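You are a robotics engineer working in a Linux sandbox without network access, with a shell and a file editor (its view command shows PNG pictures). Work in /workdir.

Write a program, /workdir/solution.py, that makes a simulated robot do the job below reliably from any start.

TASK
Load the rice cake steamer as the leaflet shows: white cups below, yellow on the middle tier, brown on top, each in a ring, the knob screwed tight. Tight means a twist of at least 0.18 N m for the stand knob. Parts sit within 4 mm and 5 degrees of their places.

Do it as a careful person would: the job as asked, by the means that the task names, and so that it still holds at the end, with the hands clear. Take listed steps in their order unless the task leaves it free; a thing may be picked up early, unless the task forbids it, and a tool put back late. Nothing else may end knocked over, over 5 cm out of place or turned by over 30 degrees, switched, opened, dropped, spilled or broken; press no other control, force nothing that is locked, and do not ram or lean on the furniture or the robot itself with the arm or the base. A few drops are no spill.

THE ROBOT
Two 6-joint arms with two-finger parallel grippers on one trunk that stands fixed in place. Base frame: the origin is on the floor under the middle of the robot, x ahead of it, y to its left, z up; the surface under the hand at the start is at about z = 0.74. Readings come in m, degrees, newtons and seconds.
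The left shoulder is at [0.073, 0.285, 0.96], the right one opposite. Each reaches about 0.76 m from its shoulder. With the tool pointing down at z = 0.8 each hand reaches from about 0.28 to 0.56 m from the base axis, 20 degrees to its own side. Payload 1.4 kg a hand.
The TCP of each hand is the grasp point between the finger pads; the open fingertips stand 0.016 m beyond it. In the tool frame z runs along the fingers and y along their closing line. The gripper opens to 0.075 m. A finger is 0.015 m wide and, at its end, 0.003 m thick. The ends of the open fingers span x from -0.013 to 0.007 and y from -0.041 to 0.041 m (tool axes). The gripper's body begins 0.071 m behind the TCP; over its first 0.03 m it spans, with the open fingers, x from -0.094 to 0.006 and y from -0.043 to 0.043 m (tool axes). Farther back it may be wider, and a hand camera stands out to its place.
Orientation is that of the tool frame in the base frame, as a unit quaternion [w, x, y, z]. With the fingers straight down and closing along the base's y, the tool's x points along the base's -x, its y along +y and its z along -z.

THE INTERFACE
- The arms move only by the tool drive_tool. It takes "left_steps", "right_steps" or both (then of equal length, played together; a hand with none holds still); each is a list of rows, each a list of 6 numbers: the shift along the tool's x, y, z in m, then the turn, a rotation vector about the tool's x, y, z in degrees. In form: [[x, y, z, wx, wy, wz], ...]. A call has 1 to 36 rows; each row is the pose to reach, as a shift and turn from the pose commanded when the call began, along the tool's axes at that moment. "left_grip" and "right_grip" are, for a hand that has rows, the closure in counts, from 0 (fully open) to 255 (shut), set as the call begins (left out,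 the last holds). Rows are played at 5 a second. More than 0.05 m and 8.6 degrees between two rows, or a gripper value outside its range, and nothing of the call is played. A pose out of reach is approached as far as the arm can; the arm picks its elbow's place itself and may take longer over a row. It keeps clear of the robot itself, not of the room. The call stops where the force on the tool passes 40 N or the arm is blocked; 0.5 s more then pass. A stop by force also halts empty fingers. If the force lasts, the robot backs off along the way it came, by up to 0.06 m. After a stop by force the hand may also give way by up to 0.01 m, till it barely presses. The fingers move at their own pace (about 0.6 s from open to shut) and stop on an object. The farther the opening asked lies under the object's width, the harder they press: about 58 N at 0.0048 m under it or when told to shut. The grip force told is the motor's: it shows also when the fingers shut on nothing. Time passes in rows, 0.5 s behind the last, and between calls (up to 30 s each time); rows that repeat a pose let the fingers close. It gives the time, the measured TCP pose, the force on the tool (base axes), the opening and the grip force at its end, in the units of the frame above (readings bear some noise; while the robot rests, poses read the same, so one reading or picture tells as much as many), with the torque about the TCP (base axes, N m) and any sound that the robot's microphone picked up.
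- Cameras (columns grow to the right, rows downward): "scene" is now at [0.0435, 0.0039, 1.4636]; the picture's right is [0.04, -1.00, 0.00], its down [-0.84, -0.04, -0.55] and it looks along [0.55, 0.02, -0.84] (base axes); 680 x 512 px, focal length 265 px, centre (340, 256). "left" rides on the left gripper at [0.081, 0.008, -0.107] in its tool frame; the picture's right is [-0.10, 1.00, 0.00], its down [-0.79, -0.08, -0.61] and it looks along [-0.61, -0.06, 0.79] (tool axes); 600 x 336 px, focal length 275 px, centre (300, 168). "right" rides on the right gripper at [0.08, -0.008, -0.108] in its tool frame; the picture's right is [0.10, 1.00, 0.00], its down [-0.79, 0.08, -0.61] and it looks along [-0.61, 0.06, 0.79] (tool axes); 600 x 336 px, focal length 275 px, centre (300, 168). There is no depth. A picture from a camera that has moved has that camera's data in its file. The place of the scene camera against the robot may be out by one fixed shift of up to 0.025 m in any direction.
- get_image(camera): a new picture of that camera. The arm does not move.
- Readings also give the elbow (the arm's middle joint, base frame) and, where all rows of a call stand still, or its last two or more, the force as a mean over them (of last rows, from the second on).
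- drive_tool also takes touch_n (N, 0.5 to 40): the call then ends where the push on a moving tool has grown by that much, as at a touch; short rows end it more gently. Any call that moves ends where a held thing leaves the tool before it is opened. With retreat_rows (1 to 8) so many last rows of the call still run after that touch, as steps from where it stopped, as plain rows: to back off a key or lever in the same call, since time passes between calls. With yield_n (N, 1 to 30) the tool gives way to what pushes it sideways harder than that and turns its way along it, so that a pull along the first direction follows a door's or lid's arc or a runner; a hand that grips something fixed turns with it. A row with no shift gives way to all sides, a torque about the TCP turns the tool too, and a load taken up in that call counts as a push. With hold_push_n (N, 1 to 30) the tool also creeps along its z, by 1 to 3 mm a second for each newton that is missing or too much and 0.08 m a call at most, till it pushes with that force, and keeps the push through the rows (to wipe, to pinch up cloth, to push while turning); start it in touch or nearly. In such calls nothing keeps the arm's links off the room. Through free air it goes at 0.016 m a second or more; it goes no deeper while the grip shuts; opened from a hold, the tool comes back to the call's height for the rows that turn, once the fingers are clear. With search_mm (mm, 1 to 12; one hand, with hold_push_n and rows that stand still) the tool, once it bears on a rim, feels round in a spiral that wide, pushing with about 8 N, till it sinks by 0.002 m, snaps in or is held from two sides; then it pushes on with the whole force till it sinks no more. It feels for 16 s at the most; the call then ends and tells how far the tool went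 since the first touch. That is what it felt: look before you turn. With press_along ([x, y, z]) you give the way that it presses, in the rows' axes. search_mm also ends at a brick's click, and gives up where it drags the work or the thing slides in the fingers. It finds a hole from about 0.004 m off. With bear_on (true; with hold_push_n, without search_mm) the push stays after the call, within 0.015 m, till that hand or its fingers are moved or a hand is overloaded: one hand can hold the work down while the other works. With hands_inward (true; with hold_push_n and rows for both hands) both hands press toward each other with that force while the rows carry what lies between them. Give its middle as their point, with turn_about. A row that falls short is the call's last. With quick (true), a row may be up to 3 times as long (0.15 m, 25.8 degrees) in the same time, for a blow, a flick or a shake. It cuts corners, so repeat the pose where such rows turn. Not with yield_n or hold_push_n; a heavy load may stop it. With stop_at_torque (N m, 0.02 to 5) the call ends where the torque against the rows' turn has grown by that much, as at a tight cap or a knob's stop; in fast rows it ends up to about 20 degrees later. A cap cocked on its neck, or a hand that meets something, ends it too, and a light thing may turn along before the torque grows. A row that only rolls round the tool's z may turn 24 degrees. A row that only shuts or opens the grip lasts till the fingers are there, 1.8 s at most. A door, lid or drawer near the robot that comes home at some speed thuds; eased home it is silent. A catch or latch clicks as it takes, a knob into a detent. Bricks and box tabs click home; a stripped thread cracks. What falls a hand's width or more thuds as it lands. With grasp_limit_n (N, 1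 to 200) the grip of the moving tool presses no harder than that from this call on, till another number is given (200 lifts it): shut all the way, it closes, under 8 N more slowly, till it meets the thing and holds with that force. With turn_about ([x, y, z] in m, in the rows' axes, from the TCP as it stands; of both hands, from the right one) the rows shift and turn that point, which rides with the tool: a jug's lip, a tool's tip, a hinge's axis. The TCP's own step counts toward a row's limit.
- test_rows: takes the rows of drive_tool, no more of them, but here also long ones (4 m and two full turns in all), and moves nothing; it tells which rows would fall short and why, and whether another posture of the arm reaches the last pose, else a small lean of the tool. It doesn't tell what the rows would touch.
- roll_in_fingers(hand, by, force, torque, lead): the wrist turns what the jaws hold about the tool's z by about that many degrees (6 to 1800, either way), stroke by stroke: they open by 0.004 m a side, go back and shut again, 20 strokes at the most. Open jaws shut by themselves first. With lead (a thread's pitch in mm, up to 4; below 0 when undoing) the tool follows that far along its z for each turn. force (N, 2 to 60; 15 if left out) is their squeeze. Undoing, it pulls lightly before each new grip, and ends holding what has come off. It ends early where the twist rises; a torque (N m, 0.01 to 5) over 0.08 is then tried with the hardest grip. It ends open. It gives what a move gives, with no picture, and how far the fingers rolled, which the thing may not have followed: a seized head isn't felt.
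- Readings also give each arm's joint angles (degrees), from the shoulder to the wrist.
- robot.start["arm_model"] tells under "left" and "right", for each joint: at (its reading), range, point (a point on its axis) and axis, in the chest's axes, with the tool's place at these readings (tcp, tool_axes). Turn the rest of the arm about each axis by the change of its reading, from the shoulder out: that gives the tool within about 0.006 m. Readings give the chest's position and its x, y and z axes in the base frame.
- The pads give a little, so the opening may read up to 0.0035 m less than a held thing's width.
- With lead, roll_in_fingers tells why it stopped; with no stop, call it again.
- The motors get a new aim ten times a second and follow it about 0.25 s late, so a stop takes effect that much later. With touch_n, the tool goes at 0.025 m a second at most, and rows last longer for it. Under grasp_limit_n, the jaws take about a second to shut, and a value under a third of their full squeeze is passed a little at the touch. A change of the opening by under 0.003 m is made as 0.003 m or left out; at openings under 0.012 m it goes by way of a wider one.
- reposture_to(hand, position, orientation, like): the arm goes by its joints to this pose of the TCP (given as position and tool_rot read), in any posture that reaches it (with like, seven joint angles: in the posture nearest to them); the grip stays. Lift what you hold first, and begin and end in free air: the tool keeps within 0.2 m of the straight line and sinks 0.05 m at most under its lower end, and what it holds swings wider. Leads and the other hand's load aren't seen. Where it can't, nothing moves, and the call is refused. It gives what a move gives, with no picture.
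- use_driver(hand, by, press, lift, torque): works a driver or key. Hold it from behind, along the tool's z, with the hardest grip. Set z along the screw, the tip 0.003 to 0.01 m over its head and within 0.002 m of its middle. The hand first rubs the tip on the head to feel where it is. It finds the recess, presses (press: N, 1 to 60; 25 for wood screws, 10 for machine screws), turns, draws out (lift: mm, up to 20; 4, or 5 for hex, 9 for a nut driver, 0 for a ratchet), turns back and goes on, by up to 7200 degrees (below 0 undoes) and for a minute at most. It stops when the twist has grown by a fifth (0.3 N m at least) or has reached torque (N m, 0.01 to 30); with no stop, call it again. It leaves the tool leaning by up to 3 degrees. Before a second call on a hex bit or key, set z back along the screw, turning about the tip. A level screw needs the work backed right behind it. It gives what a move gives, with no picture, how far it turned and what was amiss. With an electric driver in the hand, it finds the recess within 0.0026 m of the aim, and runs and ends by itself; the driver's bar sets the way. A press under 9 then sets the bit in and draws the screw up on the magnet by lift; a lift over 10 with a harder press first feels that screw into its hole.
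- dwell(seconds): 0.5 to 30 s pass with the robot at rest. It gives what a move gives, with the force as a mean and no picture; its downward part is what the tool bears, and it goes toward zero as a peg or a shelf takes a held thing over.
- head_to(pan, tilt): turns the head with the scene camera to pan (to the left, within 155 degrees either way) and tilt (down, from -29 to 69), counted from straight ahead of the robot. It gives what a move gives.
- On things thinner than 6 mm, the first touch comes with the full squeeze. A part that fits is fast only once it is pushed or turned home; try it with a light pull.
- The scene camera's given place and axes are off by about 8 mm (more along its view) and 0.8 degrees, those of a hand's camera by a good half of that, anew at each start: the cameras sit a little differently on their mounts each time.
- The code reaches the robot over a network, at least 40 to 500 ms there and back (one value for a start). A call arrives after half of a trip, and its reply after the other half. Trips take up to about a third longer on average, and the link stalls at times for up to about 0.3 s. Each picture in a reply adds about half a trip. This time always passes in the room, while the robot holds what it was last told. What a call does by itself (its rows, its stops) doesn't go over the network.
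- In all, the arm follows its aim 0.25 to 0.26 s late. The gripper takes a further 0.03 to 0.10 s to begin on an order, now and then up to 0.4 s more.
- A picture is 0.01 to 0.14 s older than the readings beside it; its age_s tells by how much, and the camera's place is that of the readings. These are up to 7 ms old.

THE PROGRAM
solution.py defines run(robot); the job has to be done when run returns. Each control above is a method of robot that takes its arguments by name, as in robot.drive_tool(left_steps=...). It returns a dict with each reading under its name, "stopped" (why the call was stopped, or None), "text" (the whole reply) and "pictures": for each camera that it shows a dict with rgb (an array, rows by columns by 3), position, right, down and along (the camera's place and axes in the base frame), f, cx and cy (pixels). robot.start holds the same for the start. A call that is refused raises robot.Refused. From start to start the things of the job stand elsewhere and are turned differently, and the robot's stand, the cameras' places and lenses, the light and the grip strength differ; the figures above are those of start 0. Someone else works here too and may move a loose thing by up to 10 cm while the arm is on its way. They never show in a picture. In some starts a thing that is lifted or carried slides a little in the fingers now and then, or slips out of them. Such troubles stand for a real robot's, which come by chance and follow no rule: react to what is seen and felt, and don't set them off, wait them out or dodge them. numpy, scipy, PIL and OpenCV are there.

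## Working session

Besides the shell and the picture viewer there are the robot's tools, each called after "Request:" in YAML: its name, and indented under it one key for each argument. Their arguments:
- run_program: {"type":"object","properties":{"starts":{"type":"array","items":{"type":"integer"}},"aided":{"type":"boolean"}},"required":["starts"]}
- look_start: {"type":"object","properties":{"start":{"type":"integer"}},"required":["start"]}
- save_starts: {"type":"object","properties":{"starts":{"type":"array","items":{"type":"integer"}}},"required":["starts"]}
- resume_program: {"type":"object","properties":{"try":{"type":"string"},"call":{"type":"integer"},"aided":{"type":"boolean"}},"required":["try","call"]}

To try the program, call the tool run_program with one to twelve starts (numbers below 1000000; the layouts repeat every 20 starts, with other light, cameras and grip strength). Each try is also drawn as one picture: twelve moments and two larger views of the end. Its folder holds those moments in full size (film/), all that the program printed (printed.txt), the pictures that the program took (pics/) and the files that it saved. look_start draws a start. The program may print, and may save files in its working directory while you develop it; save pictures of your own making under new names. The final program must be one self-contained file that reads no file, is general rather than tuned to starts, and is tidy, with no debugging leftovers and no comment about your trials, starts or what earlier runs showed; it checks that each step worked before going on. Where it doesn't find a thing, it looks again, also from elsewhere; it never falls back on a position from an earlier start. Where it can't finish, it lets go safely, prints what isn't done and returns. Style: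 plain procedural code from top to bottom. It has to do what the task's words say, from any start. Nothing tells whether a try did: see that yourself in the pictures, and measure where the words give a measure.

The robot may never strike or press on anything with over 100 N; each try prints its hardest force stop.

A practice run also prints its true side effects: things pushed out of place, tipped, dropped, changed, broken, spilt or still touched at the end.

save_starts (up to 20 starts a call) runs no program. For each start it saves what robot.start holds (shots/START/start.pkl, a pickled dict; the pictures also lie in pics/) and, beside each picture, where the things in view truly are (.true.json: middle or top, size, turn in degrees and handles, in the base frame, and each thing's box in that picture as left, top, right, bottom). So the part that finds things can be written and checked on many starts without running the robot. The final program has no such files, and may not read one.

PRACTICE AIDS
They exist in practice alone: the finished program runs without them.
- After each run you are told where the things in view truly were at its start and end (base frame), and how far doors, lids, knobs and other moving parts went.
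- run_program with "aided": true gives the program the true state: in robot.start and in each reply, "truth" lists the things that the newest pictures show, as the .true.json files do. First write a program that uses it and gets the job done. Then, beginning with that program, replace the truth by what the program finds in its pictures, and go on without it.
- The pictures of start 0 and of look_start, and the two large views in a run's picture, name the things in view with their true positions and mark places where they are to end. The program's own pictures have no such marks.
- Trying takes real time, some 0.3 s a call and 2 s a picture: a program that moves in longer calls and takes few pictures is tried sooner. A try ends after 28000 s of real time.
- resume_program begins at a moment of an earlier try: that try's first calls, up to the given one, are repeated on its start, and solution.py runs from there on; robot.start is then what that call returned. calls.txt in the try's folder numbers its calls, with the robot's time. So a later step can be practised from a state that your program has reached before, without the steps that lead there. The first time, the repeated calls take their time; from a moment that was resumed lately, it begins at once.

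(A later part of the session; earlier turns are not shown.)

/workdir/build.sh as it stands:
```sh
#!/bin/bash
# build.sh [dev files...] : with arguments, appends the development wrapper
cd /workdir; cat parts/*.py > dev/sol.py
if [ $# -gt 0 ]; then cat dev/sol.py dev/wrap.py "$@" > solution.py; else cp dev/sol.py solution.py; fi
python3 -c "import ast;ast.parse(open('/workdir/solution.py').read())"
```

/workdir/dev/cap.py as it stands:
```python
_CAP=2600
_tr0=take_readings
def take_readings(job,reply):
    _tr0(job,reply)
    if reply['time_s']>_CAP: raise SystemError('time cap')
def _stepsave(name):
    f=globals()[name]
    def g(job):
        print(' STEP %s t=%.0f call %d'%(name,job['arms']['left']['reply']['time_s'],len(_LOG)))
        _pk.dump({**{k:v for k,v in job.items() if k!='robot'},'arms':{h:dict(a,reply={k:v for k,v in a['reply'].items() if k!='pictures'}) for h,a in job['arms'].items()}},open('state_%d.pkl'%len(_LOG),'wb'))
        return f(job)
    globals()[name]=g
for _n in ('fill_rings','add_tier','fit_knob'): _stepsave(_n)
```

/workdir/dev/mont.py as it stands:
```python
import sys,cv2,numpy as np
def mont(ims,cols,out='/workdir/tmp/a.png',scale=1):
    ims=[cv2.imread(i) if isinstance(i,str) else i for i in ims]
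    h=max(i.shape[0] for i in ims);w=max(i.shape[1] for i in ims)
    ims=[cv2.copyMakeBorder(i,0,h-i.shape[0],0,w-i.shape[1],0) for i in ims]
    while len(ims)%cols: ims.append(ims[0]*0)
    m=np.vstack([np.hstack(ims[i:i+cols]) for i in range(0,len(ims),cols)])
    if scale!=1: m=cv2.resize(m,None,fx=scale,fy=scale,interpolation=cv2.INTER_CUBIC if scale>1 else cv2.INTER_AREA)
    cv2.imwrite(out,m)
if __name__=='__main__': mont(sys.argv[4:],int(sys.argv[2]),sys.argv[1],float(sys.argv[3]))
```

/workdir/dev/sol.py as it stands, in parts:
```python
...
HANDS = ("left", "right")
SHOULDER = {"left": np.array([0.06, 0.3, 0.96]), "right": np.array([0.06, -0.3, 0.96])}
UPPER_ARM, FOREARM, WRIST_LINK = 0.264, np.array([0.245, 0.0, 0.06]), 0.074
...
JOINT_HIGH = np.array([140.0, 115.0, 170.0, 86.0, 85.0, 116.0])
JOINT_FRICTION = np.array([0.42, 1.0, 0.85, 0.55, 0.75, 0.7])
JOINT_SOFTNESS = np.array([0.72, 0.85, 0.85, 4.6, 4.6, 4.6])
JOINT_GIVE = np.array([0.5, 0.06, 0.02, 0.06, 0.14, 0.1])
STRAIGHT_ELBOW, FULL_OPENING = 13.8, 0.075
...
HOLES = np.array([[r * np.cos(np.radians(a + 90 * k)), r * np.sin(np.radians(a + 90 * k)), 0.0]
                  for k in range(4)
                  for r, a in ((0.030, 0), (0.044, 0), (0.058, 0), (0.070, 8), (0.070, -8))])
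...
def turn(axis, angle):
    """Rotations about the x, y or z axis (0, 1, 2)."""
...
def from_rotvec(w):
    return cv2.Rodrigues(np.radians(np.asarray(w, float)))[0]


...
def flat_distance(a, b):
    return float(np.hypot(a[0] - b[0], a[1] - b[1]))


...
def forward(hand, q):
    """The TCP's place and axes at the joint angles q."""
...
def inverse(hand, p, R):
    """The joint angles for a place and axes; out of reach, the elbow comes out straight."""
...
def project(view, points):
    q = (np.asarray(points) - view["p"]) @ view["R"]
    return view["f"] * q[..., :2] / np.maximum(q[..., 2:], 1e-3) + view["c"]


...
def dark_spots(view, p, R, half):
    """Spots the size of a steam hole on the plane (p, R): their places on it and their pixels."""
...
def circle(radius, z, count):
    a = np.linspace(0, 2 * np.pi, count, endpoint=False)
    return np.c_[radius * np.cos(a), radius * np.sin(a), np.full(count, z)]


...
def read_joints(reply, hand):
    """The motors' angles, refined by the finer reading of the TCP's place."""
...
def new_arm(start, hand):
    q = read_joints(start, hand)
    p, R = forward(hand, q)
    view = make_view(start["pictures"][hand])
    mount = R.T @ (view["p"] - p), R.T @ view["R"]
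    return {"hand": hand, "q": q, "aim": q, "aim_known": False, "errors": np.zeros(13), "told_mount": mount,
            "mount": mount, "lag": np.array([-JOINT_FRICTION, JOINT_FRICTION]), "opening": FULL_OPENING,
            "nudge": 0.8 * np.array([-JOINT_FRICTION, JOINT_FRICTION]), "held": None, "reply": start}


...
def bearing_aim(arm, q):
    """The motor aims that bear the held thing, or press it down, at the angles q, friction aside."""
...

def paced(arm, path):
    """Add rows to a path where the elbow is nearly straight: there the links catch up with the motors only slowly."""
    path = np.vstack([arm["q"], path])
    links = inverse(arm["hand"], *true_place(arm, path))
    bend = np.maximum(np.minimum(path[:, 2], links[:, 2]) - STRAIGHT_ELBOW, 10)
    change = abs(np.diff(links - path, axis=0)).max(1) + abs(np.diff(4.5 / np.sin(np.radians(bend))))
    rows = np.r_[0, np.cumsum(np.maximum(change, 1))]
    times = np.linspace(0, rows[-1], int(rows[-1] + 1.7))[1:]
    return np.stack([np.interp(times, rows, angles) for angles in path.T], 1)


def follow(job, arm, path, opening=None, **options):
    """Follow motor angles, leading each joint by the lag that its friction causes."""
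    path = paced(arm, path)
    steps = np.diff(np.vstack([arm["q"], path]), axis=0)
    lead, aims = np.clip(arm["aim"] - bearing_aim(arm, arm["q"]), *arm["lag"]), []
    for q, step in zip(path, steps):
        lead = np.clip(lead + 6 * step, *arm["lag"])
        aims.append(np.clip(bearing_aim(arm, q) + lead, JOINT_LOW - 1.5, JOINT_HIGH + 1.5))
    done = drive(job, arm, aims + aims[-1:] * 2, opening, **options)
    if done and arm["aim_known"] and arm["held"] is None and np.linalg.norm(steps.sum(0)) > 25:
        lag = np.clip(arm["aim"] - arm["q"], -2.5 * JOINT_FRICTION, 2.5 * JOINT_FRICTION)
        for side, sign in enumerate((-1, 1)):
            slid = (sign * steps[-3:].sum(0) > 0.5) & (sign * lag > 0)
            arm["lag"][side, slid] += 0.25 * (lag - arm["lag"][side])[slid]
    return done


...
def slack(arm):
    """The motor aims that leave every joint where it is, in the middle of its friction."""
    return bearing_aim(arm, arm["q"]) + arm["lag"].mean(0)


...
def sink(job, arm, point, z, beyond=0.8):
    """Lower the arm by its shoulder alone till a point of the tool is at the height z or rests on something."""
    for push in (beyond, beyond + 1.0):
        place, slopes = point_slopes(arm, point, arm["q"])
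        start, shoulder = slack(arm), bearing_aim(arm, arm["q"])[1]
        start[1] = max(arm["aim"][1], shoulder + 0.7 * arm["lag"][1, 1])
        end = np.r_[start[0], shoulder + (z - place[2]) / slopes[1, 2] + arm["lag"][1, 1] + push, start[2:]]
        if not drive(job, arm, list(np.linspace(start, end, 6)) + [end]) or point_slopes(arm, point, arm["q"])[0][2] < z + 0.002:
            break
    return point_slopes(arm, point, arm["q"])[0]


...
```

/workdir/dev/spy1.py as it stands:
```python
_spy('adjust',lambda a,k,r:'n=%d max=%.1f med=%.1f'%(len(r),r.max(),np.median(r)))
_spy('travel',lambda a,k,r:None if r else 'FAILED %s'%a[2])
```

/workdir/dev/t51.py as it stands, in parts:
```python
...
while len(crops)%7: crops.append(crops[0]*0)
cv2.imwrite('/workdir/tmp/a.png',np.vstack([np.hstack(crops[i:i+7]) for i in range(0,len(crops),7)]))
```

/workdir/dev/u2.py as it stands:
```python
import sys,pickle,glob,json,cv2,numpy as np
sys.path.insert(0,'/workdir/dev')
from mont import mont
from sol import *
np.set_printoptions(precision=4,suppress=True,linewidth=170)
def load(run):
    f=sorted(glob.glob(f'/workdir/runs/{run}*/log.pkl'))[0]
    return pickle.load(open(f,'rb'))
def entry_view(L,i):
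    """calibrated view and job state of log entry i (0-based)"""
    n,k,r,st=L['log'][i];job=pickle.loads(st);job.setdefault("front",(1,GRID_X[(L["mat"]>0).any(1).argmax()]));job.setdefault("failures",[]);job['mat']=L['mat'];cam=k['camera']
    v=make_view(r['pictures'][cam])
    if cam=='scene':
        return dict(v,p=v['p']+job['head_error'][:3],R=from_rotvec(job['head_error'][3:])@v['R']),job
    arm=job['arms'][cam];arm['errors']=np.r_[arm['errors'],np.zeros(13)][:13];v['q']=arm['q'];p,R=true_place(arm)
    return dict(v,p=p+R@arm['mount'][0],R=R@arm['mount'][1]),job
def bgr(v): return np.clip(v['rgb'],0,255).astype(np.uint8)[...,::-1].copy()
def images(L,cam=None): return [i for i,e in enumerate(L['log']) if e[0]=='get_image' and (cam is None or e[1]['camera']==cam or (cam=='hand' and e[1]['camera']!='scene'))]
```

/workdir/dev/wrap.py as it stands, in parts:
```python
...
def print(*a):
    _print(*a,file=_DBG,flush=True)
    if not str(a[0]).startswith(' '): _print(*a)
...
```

```bash
cd /workdir/dev; cat > t58.py <<'E'
# dataset of free moves: aims and joint angles
from u2 import *
D=[]
for d in sorted(glob.glob('/workdir/runs/03[45]*')):
    L=pickle.load(open(d+'/log.pkl','rb'));log=L['log']
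    aim={h:None for h in HANDS};held={h:0 for h in HANDS};prev=L['start'];lag={}
    for i,(n,k,r,st) in enumerate(log):
        if n=='get_image':
            job=pickle.loads(st)
            for h in HANDS:
                a=job['arms'][h];aim[h]=a['aim'] if a['aim_known'] else None;lag[h]=a['lag']
            continue
        if n=='drive_tool':
            h='left' if 'left_steps' in k else 'right'
            if aim[h] is not None:
                p0,R0=forward(h,aim[h]);rows=np.array(k[h+'_steps'])
                path=np.array([inverse(h,p0+R0@x[:3],R0@from_rotvec(x[3:])) for x in rows])
                ok=not r['stopped'] and 'as far as' not in r['text']
                if ok: D.append(dict(run=d[-11:],i=i+1,h=h,aim0=aim[h],path=path,q0=read_joints(prev,h),q1=read_joints(r,h),open=r[h+'_opening'],force=r[h+'_finger_force'],lag=lag.get(h),opts=[x for x in k if 'steps' not in x],next=(log[i+1][0] if i+1<len(log) else None),q2=read_joints(log[i+1][2],h) if i+1<len(log) and log[i+1][0]=='dwell' else None,dt=r['time_s']-prev['time_s']))
                aim[h]=path[-1] if ok else None
        if n=='reposture_to':
            h=k['hand'];w,x,y,z=k['orientation'];aim[h]=inverse(h,np.array(k['position']),Rotation.from_quat([x,y,z,w]).as_matrix())
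        prev=r
pickle.dump(D,open('/workdir/tmp/moves.pkl','wb'));print(len(D))
for m in D:
    if m['run']=='035_start80' and 379<=m['i']<=398:
        g=lambda q,a:q-JOINT_GIVE*(a-q)
        q0=g(m['q0'],m['aim0']);q1=g(m['q1'],m['path'][-1])
        print(m['i'],m['h'],len(m['path']),'q',q1.round(1),'dq',(q1-q0).round(1),'aim-q before',(m['aim0']-q0).round(1),'after',(m['path'][-1]-q1).round(1))
E
python3 t58.py
```

```text
12862
379 left 2 q [-61.4  65.   54.1  19.5   0.6   7.8] dq [ 0.   0.  -0.  -0.   0.1  0. ] aim-q before [ 0.   0.2 -0.2  0.1  0.  -0. ] after [ 0.   0.2 -0.2  0.1 -0.1 -0. ]
380 left 8 q [-61.3  62.8  50.2  26.5   0.5   7.7] dq [ 0.1 -2.2 -3.9  7.  -0.1 -0.1] aim-q before [ 0.   0.2 -0.2  0.1 -0.1 -0. ] after [ 0.2 -2.2 -1.7  1.  -0.2 -0.2]
381 left 20 q [-35.2  53.1  46.5  41.4   0.3   6.8] dq [26.1 -9.8 -3.7 14.9 -0.2 -0.9] aim-q before [ 0.2 -2.2 -1.7  1.  -0.2 -0.2] after [ 0.2 -2.3  0.2  0.7 -0.5 -0.5]
384 left 12 q [-34.8  51.2  55.9  32.   -1.8   7.3] dq [ 0.5 -1.9  9.4 -9.4 -2.1  0.6] aim-q before [ 0.2 -2.3  0.2  0.7 -0.5 -0.4] after [ 0.4 -2.8  1.3 -1.7 -0.5  0.7]
385 left 7 q [-34.8  50.4  51.1  36.6  -1.8   7.4] dq [ 0.  -0.8 -4.8  4.6  0.   0. ] aim-q before [ 0.4 -2.8  1.3 -1.7 -0.5  0.7] after [ 0.5  0.1 -2.2  1.6 -0.6  0.4]
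388 left 8 q [-34.9  49.1  59.7  28.9  -0.5   7.4] dq [-0.2 -1.2  8.7 -7.7  1.3 -0. ] aim-q before [ 0.5  0.1 -2.2  1.6 -0.6  0.3] after [-0.6 -2.4  1.  -1.8  0.7 -0.4]
389 left 6 q [-34.9  48.5  54.4  34.3  -0.5   7.4] dq [ 0.  -0.6 -5.3  5.4  0.   0. ] aim-q before [-0.6 -2.4  1.  -1.8  0.7 -0.4] after [-0.2 -0.8 -1.3  0.7  0.6 -0.5]
392 left 7 q [-35.2  49.   59.7  29.2   0.    7.1] dq [-0.3  0.5  5.2 -5.1  0.5 -0.3] aim-q before [-0.2 -0.8 -1.3  0.7  0.6 -0.5] after [-0.5 -2.3  1.  -1.8  0.6 -0.5]
393 left 6 q [-35.1  48.4  54.8  34.3  -0.1   7.2] dq [ 0.  -0.6 -4.8  5.1 -0.1  0. ] aim-q before [-0.5 -2.3  1.  -1.8  0.6 -0.5] after [-0.2 -0.7 -1.8  1.   0.6 -0.6]
394 left 18 q [-33.3  25.6  90.9  24.4   0.6   7.1] dq [  1.8 -22.8  36.1  -9.9   0.6  -0.1] aim-q before [-0.2 -0.7 -1.8  1.   0.6 -0.6] after [ 0.2 -2.   0.6 -1.1 -0.7 -0.6]
397 left 7 q [-32.8  24.6  99.6  13.2  -1.2   7.5] dq [  0.5  -1.    8.7 -11.2  -1.7   0.4] aim-q before [ 0.1 -2.   0.6 -1.1 -0.6 -0.6] after [ 0.4 -2.2  1.2 -1.9 -0.8  0.5]
398 left 7 q [-32.7  26.   99.8  12.6  -1.4   7.5] dq [ 0.1  1.4  0.2 -0.6 -0.2  0. ] aim-q before [ 0.4 -2.2  1.2 -1.9 -0.8  0.5] after [ 0.1  1.7 -0.6  0.4  0.1 -0.1]
```

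```bash
cd /workdir/dev; cat > t59.py <<'E'
from u2 import *
D=pickle.load(open('/workdir/tmp/moves.pkl','rb'))
def levers(h,q):
    p,R=forward(h,q);com=p+R@np.array([-0.04,0,-0.1])
    u=np.array([np.cos(np.radians(q[0])),np.sin(np.radians(q[0])),0])
    r=(com-SHOULDER[h])@u-0.02;e=UPPER_ARM*np.sin(np.radians(q[1]))
    w=e+(turn(1,q[1]+q[2]-90)@FOREARM)[0]
    return r,e,w
S={j:[] for j in range(6)}
for m in D:
    if m['opts'] and m['opts']!=[m['h']+'_grip']: continue
    if len(m['path'])<6 or np.abs(m['path'][-1]-m['path'][-3]).max()>1e-3: continue
    if 0.015<m['open']<0.032 and m['force']>5: continue
    g=lambda q,a:q-JOINT_GIVE*(a-q)
    q0=g(m['q0'],m['aim0']);q1=g(m['q1'] if m['q2'] is None else m['q2'],m['path'][-1])
    if q1[2]<40: continue
    path=np.vstack([m['aim0'],m['path']]);steps=np.diff(path,axis=0)
    r,e,w=levers(m['h'],q1);cup=float(m['force']>5)
    for j in range(6):
        s=np.sign(steps[-5:,j].sum())
        if (s*steps[-9:,j]>=-1e-3).all() and s*steps[-9:,j].sum()>4.5 and s*(q1-q0)[j]>0.5:
            S[j].append((m['run']+m['h'],s,(m['path'][-1]-q1)[j],r,e,w,cup,abs(steps[-4:,j].sum()),m['lag'][int(s>0),j] if m['lag'] is not None else 0,m['q2'] is not None))
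pickle.dump(S,open('/workdir/tmp/S.pkl','wb'))
import matplotlib;matplotlib.use('Agg');import matplotlib.pyplot as plt
fig,ax=plt.subplots(2,3,figsize=(17,10))
for j in range(6):
    A=np.array([x[1:] for x in S[j]],float);a=ax.flat[j]
    x={0:A[:,2],1:A[:,2],2:A[:,2]-A[:,3],3:A[:,2]-A[:,4]}.get(j,A[:,2]-A[:,4])
    a.scatter(x,A[:,1],c=A[:,0]+0.5*A[:,5],s=4,cmap='jet');a.set_title('joint %d n=%d'%(j,len(A)));a.grid()
plt.tight_layout();plt.savefig('/workdir/tmp/a.png',dpi=80)
E
python3 t59.py
```

```text
Traceback (most recent call last):
  File "/workdir/dev/t59.py", line 24, in <module>
    import matplotlib;matplotlib.use('Agg');import matplotlib.pyplot as plt
    ^^^^^^^^^^^^^^^^^
ModuleNotFoundError: No module named 'matplotlib'
```

```bash
cd /workdir/dev; cat > plot.py <<'E'
import cv2,numpy as np
def scat(x,y,c=None,title='',size=(480,360),xr=None,yr=None):
    W,H=size;im=np.full((H,W,3),255,np.uint8);x=np.asarray(x,float);y=np.asarray(y,float)
    xr=xr or (x.min(),x.max());yr=yr or tuple(np.percentile(y,[0.3,99.7]))
    X=lambda v:(40+(v-xr[0])/(xr[1]-xr[0]+1e-9)*(W-50));Y=lambda v:(H-20-(v-yr[0])/(yr[1]-yr[0]+1e-9)*(H-40))
    def ticks(r):
        s=10**np.floor(np.log10((r[1]-r[0])/3));s*=1 if (r[1]-r[0])/s<8 else 2 if (r[1]-r[0])/s<16 else 5
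        return np.arange(np.ceil(r[0]/s)*s,r[1],s)
    for t in ticks(xr): cv2.line(im,(int(X(t)),20),(int(X(t)),H-20),(220,)*3);cv2.putText(im,'%.3g'%round(t,6),(int(X(t))-10,H-5),0,0.35,(0,0,0))
    for t in ticks(yr): cv2.line(im,(40,int(Y(t))),(W-10,int(Y(t))),(220,)*3);cv2.putText(im,'%.3g'%round(t,6),(2,int(Y(t))+4),0,0.35,(0,0,0))
    cols=[(255,0,0),(0,0,255),(0,160,0),(0,160,255),(160,0,160),(0,0,0)]
    for i in range(len(x)): cv2.circle(im,(int(X(x[i])),int(Y(y[i]))),1,cols[0 if c is None else int(c[i])%6],-1)
    cv2.putText(im,title,(45,13),0,0.45,(0,0,0));return im
def grid(ims,n,f='/workdir/tmp/a.png'):
    while len(ims)%n: ims.append(ims[0]*0+255)
    cv2.imwrite(f,np.vstack([np.hstack(ims[i:i+n]) for i in range(0,len(ims),n)]))
E
sed -i '/^import matplotlib/,$d' t59.py; cat >> t59.py <<'E'
from plot import *
ims=[]
for j in range(6):
    A=np.array([x[1:] for x in S[j]],float)
    x={0:A[:,2],1:A[:,2],2:A[:,2]-A[:,3],3:A[:,2]-A[:,4]}.get(j,A[:,2]-A[:,4])
    ims.append(scat(x,A[:,1],(A[:,0]>0)+2*A[:,5],'joint %d n=%d'%(j,len(A))))
grid(ims,3)
E
python3 t59.py
```

```text
(no output)
```

View /workdir/tmp/a.png

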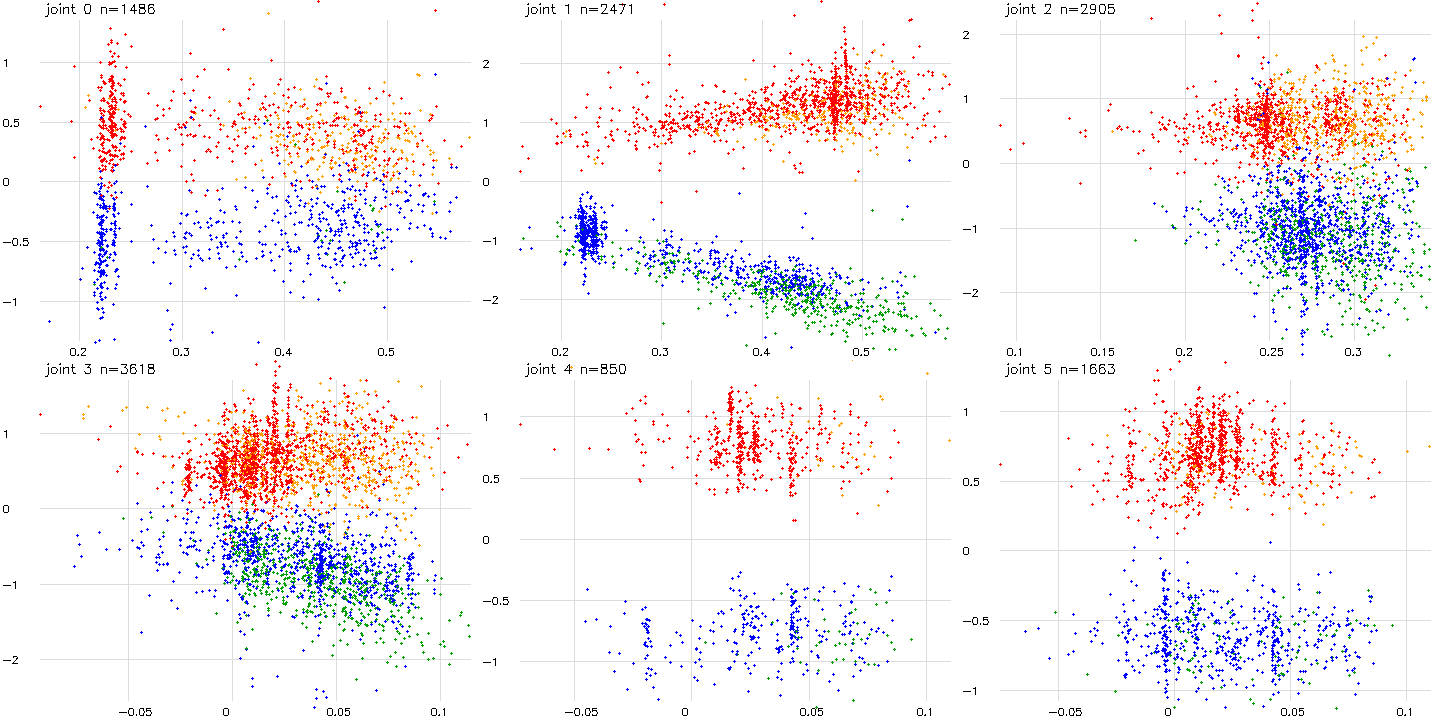

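```bash
cd /workdir/dev; cat > t60.py <<'E'
from u2 import *
from plot import *
S=pickle.load(open('/workdir/tmp/S.pkl','rb'))
for j in (0,1,2,3):
    names=np.array([x[0] for x in S[j]]);A=np.array([x[1:] for x in S[j]],float)
    s,lag,r,e,w,cup,v,lrn,dw=A.T
    for sg in (-1,1):
        m=s==sg;U=np.unique(names[m]);I=(names[m][:,None]==U).astype(float)
        lever={0:r,1:r,2:r-e,3:r-w}[j]
        def fit(cols,lab):
            X=np.c_[I,np.array(cols).T[m]] if cols else I
            k=np.linalg.lstsq(X,lag[m],rcond=None)[0];res=lag[m]-X@k
            print('  ',j,sg,lab,'icpt %.2f sd %.2f'%(k[:len(U)].mean(),k[:len(U)].std()),k[len(U):].round(2),'res %.2f'%res.std())
        print(j,sg,m.sum(),'now: bias %.2f rms %.2f'%((lag-lrn)[m&(lrn!=0)&(r>0.3)].mean(),np.sqrt(((lag-lrn)[m&(lrn!=0)&(r>0.3)]**2).mean())))
        fit([],'const');fit([lever,cup],'lever,cup');fit([lever,cup,v,dw],'lever,cup,v,dwell');fit([r,e,w,cup],'r,e,w,cup')
E
python3 t60.py
```

```text
0 -1 660 now: bias 0.09 rms 0.30
   0 -1 const icpt -0.42 sd 0.15 [] res 0.27
   0 -1 lever,cup icpt -0.73 sd 0.14 [ 0.87 -0.  ] res 0.26
   0 -1 lever,cup,v,dwell icpt -0.92 sd 0.14 [ 1.13  0.    0.2  -0.03] res 0.25
   0 -1 r,e,w,cup icpt -0.94 sd 0.14 [-0.2  -0.66  1.94 -0.  ] res 0.26
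0 1 826 now: bias -0.07 rms 0.25
   0 1 const icpt 0.42 sd 0.11 [] res 0.24
   0 1 lever,cup icpt 0.66 sd 0.10 [-0.59 -0.04] res 0.23
   0 1 lever,cup,v,dwell icpt 0.87 sd 0.10 [-0.76 -0.05 -0.21 -0.03] res 0.23
   0 1 r,e,w,cup icpt 0.80 sd 0.10 [-0.12  0.58 -1.11 -0.04] res 0.23
1 -1 1235 now: bias -0.71 rms 0.82
   1 -1 const icpt -1.47 sd 0.16 [] res 0.52
   1 -1 lever,cup icpt -0.01 sd 0.12 [-3.92 -0.24] res 0.25
   1 -1 lever,cup,v,dwell icpt 0.03 sd 0.12 [-3.94 -0.23 -0.06 -0.  ] res 0.25
   1 -1 r,e,w,cup icpt -0.58 sd 0.12 [-1.72 -2.85  0.15 -0.21] res 0.24
1 1 1236 now: bias 0.06 rms 0.37
   1 1 const icpt 1.23 sd 0.21 [] res 0.35
   1 1 lever,cup icpt 0.34 sd 0.18 [ 2.15 -0.14] res 0.32
   1 1 lever,cup,v,dwell icpt 0.17 sd 0.18 [ 2.3  -0.12  0.09  0.01] res 0.32
   1 1 r,e,w,cup icpt 0.44 sd 0.18 [ 1.74  1.28 -0.36 -0.14] res 0.32
2 -1 1527 now: bias -0.08 rms 0.61
   2 -1 const icpt -1.02 sd 0.26 [] res 0.57
   2 -1 lever,cup icpt -0.26 sd 0.26 [-2.53 -0.17] res 0.56
   2 -1 lever,cup,v,dwell icpt -0.26 sd 0.25 [-1.93 -0.2  -0.09 -0.03] res 0.56
   2 -1 r,e,w,cup icpt 0.36 sd 0.26 [-2.17  5.94 -3.26 -0.18] res 0.56
2 1 1378 now: bias -0.09 rms 0.50
   2 1 const icpt 0.63 sd 0.16 [] res 0.42
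   2 1 lever,cup icpt 0.57 sd 0.16 [0.17 0.05] res 0.42
   2 1 lever,cup,v,dwell icpt 0.67 sd 0.16 [-0.09 -0.12  0.11 -0.12] res 0.41
   2 1 r,e,w,cup icpt 0.35 sd 0.16 [-0.03 -1.67  1.32  0.07] res 0.42
3 -1 1594 now: bias -0.15 rms 0.46
   3 -1 const icpt -0.81 sd 0.17 [] res 0.45
   3 -1 lever,cup icpt -0.55 sd 0.13 [-5.42 -0.19] res 0.41
   3 -1 lever,cup,v,dwell icpt -0.42 sd 0.13 [-5.27 -0.13 -0.12 -0.  ] res 0.40
   3 -1 r,e,w,cup icpt -1.40 sd 0.13 [-5.43 -4.13  9.42 -0.26] res 0.40
3 1 2024 now: bias 0.08 rms 0.40
   3 1 const icpt 0.65 sd 0.12 [] res 0.35
   3 1 lever,cup icpt 0.63 sd 0.12 [ 1.87 -0.05] res 0.35
   3 1 lever,cup,v,dwell icpt 0.53 sd 0.11 [ 1.02 -0.05  0.07  0.03] res 0.34
   3 1 r,e,w,cup icpt 1.00 sd 0.12 [ 1.25  2.19 -2.96 -0.08] res 0.35
```

```bash
cd /workdir/dev; cat > t61.py <<'E'
from u2 import *
from plot import *
D=pickle.load(open('/workdir/tmp/moves.pkl','rb'))
rows=[]
for m in D:
    if m['opts'] and m['opts']!=[m['h']+'_grip']: continue
    if len(m['path'])<6 or np.abs(m['path'][-1]-m['path'][-3]).max()>1e-3: continue
    if 0.015<m['open']<0.032 and m['force']>5: continue
    g=lambda q,a:q-JOINT_GIVE*(a-q)
    q0=g(m['q0'],m['aim0']);q1=g(m['q1'] if m['q2'] is None else m['q2'],m['path'][-1])
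    if q1[2]<40: continue
    steps=np.diff(np.vstack([m['aim0'],m['path']]),axis=0)
    s=np.sign(steps[-5:].sum(0));ok=(s*steps[-9:]>=-1e-3).all(0)&(s*steps[-9:].sum(0)>4.5)&(s*(q1-q0)>0.5)
    rows.append((m['run']+m['h'],s*ok,m['path'][-1]-q1,q1,q1-q0))
N=np.array([r[0] for r in rows]);s,lag,q,dq=[np.array([r[k] for r in rows]) for k in (1,2,3,4)]
ims=[]
for n in ('035_start80left','035_start80right','034_start76left'):
    for j in (2,3):
        m=(N==n)&(s[:,j]!=0);ims.append(scat(q[m,j],lag[m,j],s[m,j]>0,'%s j%d vs q'%(n,j)))
m=s[:,2]!=0
ims+=[scat(lag[m,1],lag[m,2],s[m,2]>0,'elbow lag vs shoulder lag'),scat(q[m,2],lag[m,2],s[m,2]>0,'elbow lag vs q'),scat(dq[m,2],lag[m,2],s[m,2]>0,'elbow lag vs dq',xr=(-30,30))]
m=(s[:,2]!=0)&(s[:,3]!=0)
ims+=[scat(lag[m,3],lag[m,2],s[m,2]>0,'elbow lag vs wrist lag'),scat(dq[m,3],lag[m,3],s[m,3]>0,'wrist lag vs dq',xr=(-30,30)),scat(lag[m,1],lag[m,3],s[m,3]>0,'wrist lag vs shoulder lag')]
grid(ims,3)
E
python3 t61.py
```

```text
(no output)
```

View /workdir/tmp/a.png

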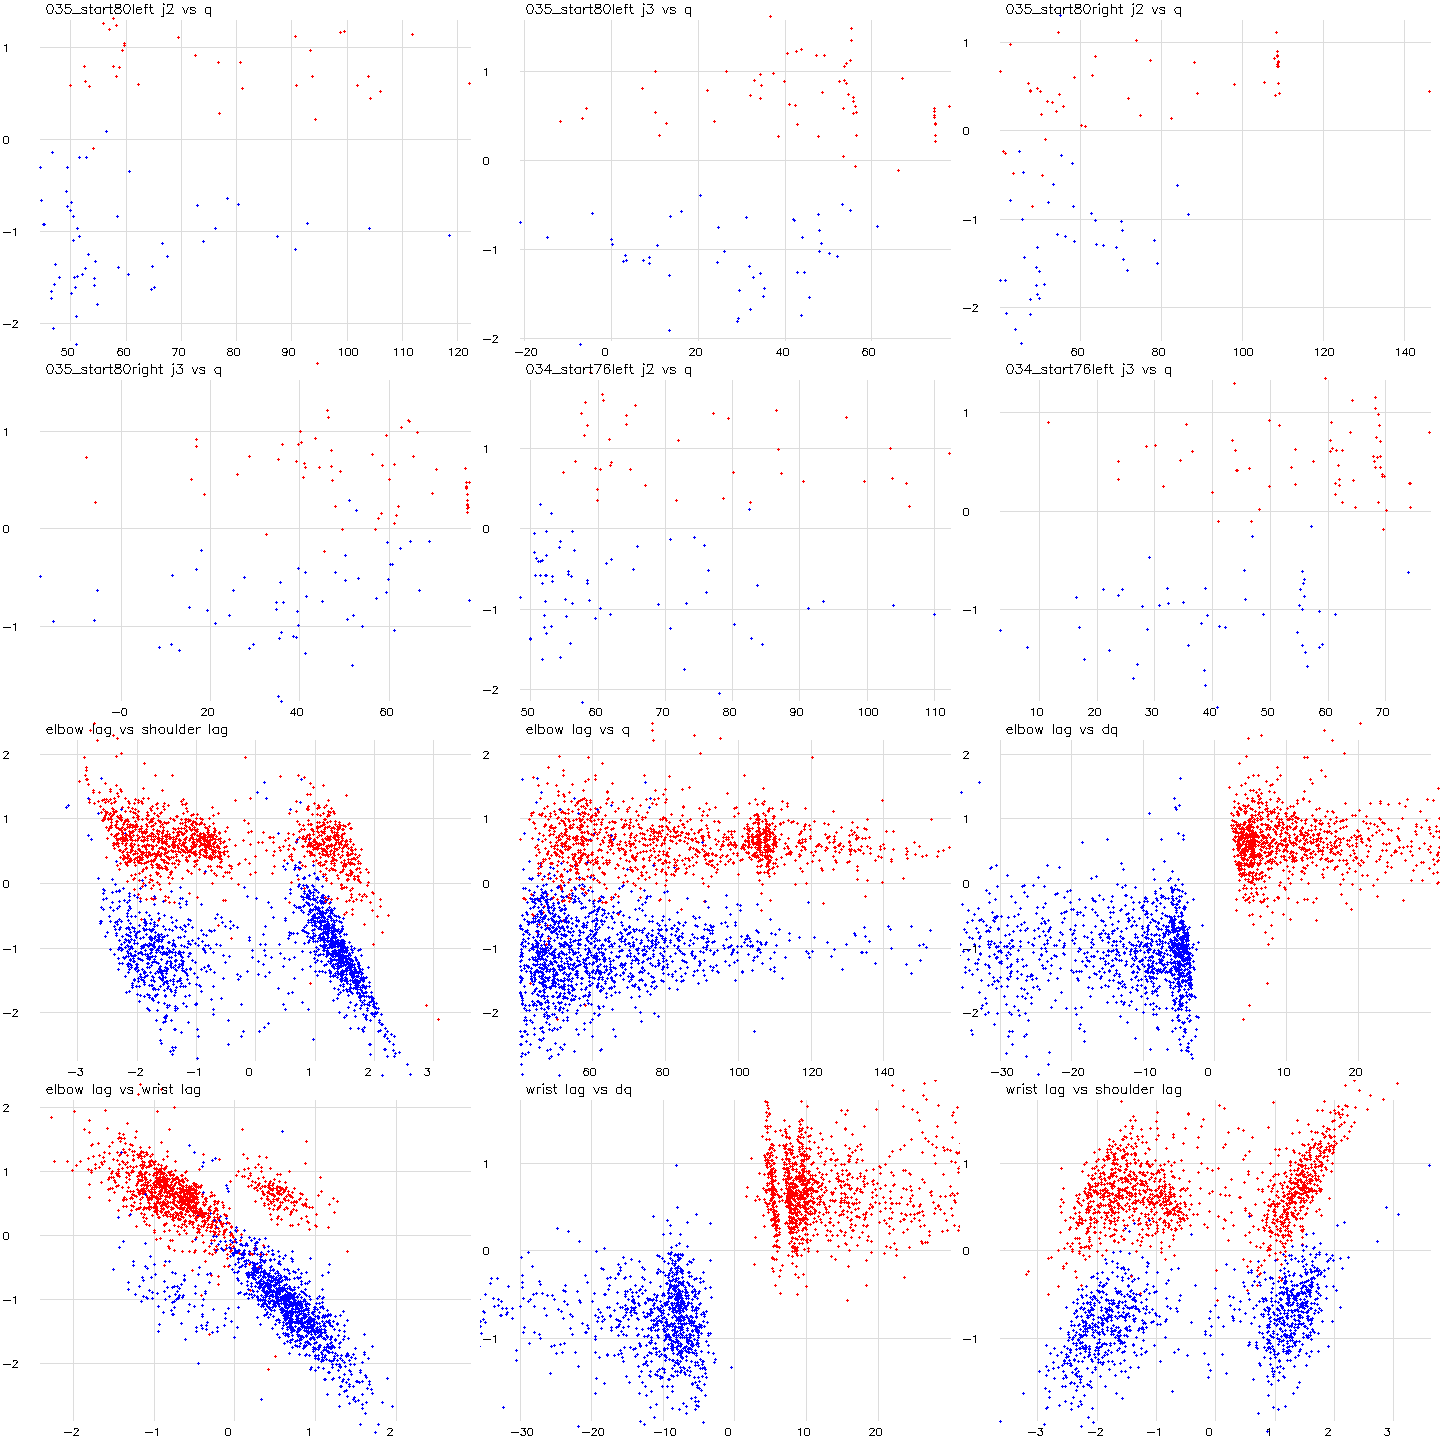

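```bash
cd /workdir; python3 - <<'E'
import sys
sys.path.insert(0,'/workdir/dev'); from ed import *
sub('00_head','''JOINT_FRICTION = np.array([0.42, 1.0, 0.85, 0.55, 0.75, 0.7])''','''JOINT_LAG = np.array([[-0.42, -1.55, -0.95, -0.75, -0.75, -0.65], [0.42, 1.2, 0.63, 0.65, 0.75, 0.7]])''')
sub('40_move','''"lag": np.array([-JOINT_FRICTION, JOINT_FRICTION]), "opening": FULL_OPENING,
            "nudge": 0.8 * np.array([-JOINT_FRICTION, JOINT_FRICTION]), "held": None, "reply": start}''','''"lag": JOINT_LAG.copy(), "nudge": 0.75 * JOINT_LAG, "opening": FULL_OPENING,
            "held": None, "reply": start}''')
sub('40_move','''def paced(arm, path):''','''def lags(arm, q):
    """How far each joint stays behind its aim on its way back and forth; the shoulder's friction grows with the reach."""
    p, R = forward(arm["hand"], q)
    reach = flat_distance(p + R @ [-0.04, 0, -0.1], SHOULDER[arm["hand"]])
    return arm["lag"] * [1, (reach + 0.04) / 0.46, 1, 1, 1, 1]


def paced(arm, path):''')
sub('40_move','''np.clip(arm["aim"] - bearing_aim(arm, arm["q"]), *arm["lag"]), []''','''np.clip(arm["aim"] - bearing_aim(arm, arm["q"]), *lags(arm, arm["q"])), []''')
sub('40_move','''np.clip(lead + 6 * step, *arm["lag"])''','''np.clip(lead + 6 * step, *lags(arm, q))''')
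sub('40_move','''        lag = np.clip(arm["aim"] - arm["q"], -2.5 * JOINT_FRICTION, 2.5 * JOINT_FRICTION)
        for side, sign in enumerate((-1, 1)):
            slid = (sign * steps[-3:].sum(0) > 0.5) & (sign * lag > 0)
            arm["lag"][side, slid] += 0.25 * (lag - arm["lag"][side])[slid]
''','''        ratio = (arm["aim"] - arm["q"]) / lags(arm, arm["q"])
        slid = (np.outer([-1, 1], steps[-3:].sum(0)) > 0.5) & (ratio > 0)
        arm["lag"] = np.clip(arm["lag"] * (1 + 0.15 * slid * (ratio - 1)) / JOINT_LAG, 0.5, 1.7) * JOINT_LAG
''')
sub('40_move','''+ arm["lag"].mean(0)''','''+ lags(arm, arm["q"]).mean(0)''')
sub('40_move','''        start, shoulder = slack(arm), bearing_aim(arm, arm["q"])[1]
        start[1] = max(arm["aim"][1], shoulder + 0.7 * arm["lag"][1, 1])
        end = np.r_[start[0], shoulder + (z - place[2]) / slopes[1, 2] + arm["lag"][1, 1] + push, start[2:]]''','''        start, shoulder, lag = slack(arm), bearing_aim(arm, arm["q"])[1], lags(arm, arm["q"])[1, 1]
        start[1] = max(arm["aim"][1], shoulder + 0.7 * lag)
        end = np.r_[start[0], shoulder + (z - place[2]) / slopes[1, 2] + lag + push, start[2:]]''')
E
grep -n 'JOINT_FRICTION\|"lag"' parts/*.py | cut -c1-140; ./build.sh dev/spy1.py dev/spy2.py dev/cap.py; cd dev; cat > t62.py <<'E'
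from u2 import *
import re
ims=[]
for run,calls in (('035_start80',(418,471,494,538,568,637)),('035_start90',(768,771,774)),('035_start86',(78,1072)),('035_start115',(314,))):
    L=load(run)
    for c in calls:
        v,job=entry_view(L,c-1);top=job['top'];im=bgr(v)
        places,spots=dark_spots(v,top['p'],top['R'],0.09)
        im=cv2.resize(im,None,fx=1,fy=1)
        for p in project(v,top['p']+HOLES@top['R'].T): cv2.circle(im,tuple(int(x) for x in p),5,(0,255,0),1)
        for p in spots: cv2.circle(im,tuple(int(x) for x in p),8,(0,0,255),1)
        cv2.putText(im,'%s %d'%(run[-3:],c),(5,15),0,0.5,(0,255,255));ims.append(im)
from plot import grid
grid(ims,3)
E
python3 t62.py
```

```text
parts/40_move.py:25:            "mount": mount, "lag": JOINT_LAG.copy(), "nudge": 0.75 * JOINT_LAG, "opening": FULL_OPENING,
parts/40_move.py:97:    return arm["lag"] * [1, (reach + 0.04) / 0.46, 1, 1, 1, 1]
parts/40_move.py:123:        arm["lag"] = np.clip(arm["lag"] * (1 + 0.15 * slid * (ratio - 1)) / JOINT_LAG, 0.5, 1.7) * JOINT_LAG
parts/40_move.py:190:        back[joints], final[joints] = aim - 1.3 * way + arm["lag"][1 - side, joints], aim + arm["nudge"][side, joints]
```

View /workdir/tmp/a.png

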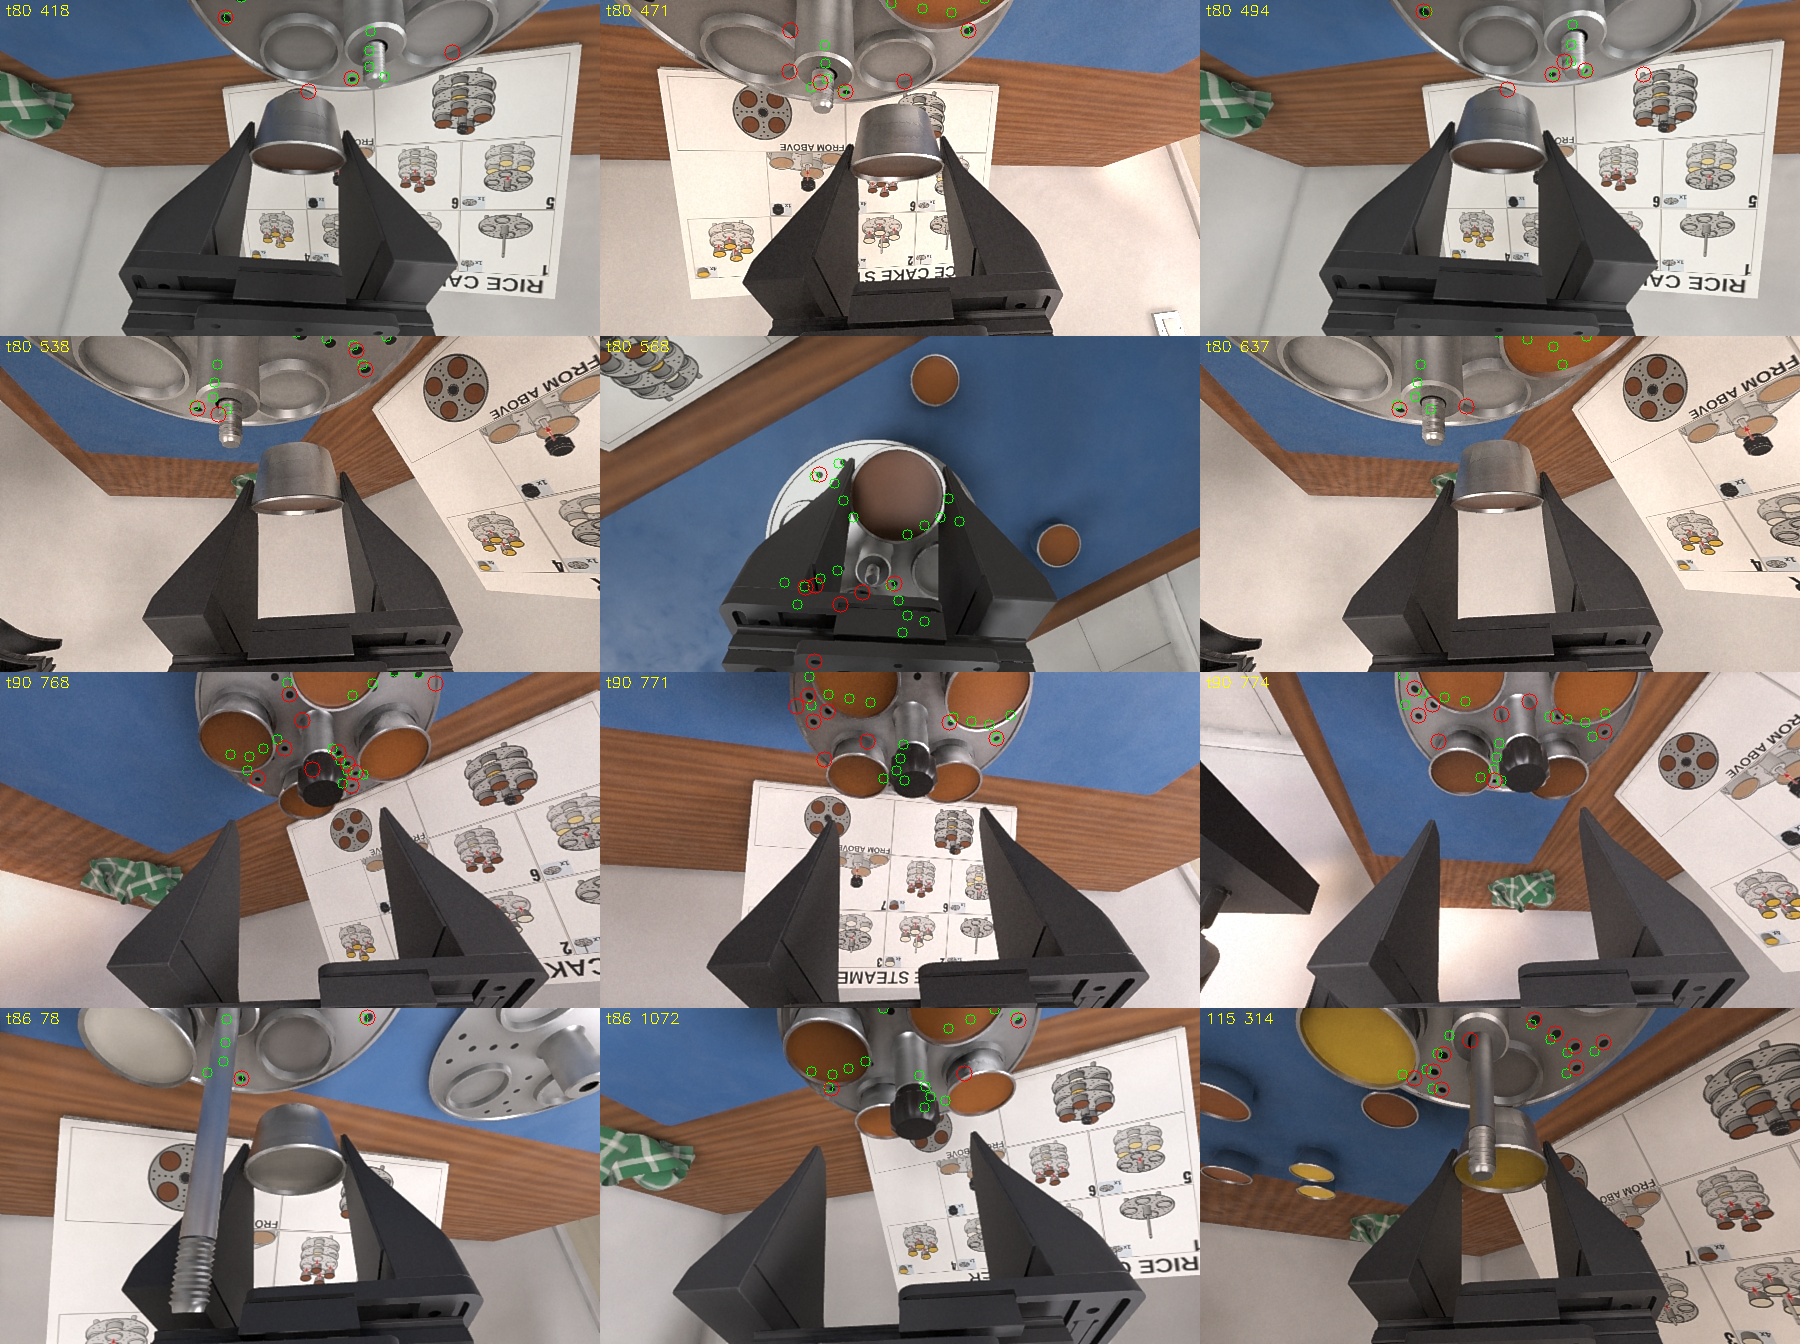

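```bash
cd /workdir; ls; wc -l parts/*.py; cat build.sh; ls runs | tail -20
```

```text
build.sh
dev
parts
pics
runs
shots
solution.py
start0
tmp
   64 parts/00_head.py
  117 parts/10_kin.py
  181 parts/20_cam.py
  115 parts/25_rims.py
  177 parts/30_space.py
  234 parts/40_move.py
  172 parts/50_calib.py
  285 parts/55_find.py
  115 parts/60_plan.py
  312 parts/70_cups.py
   96 parts/75_tiers.py
  101 parts/80_knob.py
   32 parts/90_run.py
 2001 total
#!/bin/bash
# build.sh [dev files...] : with arguments, appends the development wrapper
cd /workdir; cat parts/*.py > dev/sol.py
if [ $# -gt 0 ]; then cat dev/sol.py dev/wrap.py "$@" > solution.py; else cp dev/sol.py solution.py; fi
python3 -c "import ast;ast.parse(open('/workdir/solution.py').read())"
034_start72
034_start73
034_start74
034_start75
034_start76
034_start77
034_start78
034_start79
035_start115
035_start135
035_start80
035_start81
035_start82
035_start83
035_start84
035_start85
035_start86
035_start87
035_start90
035_start95
```

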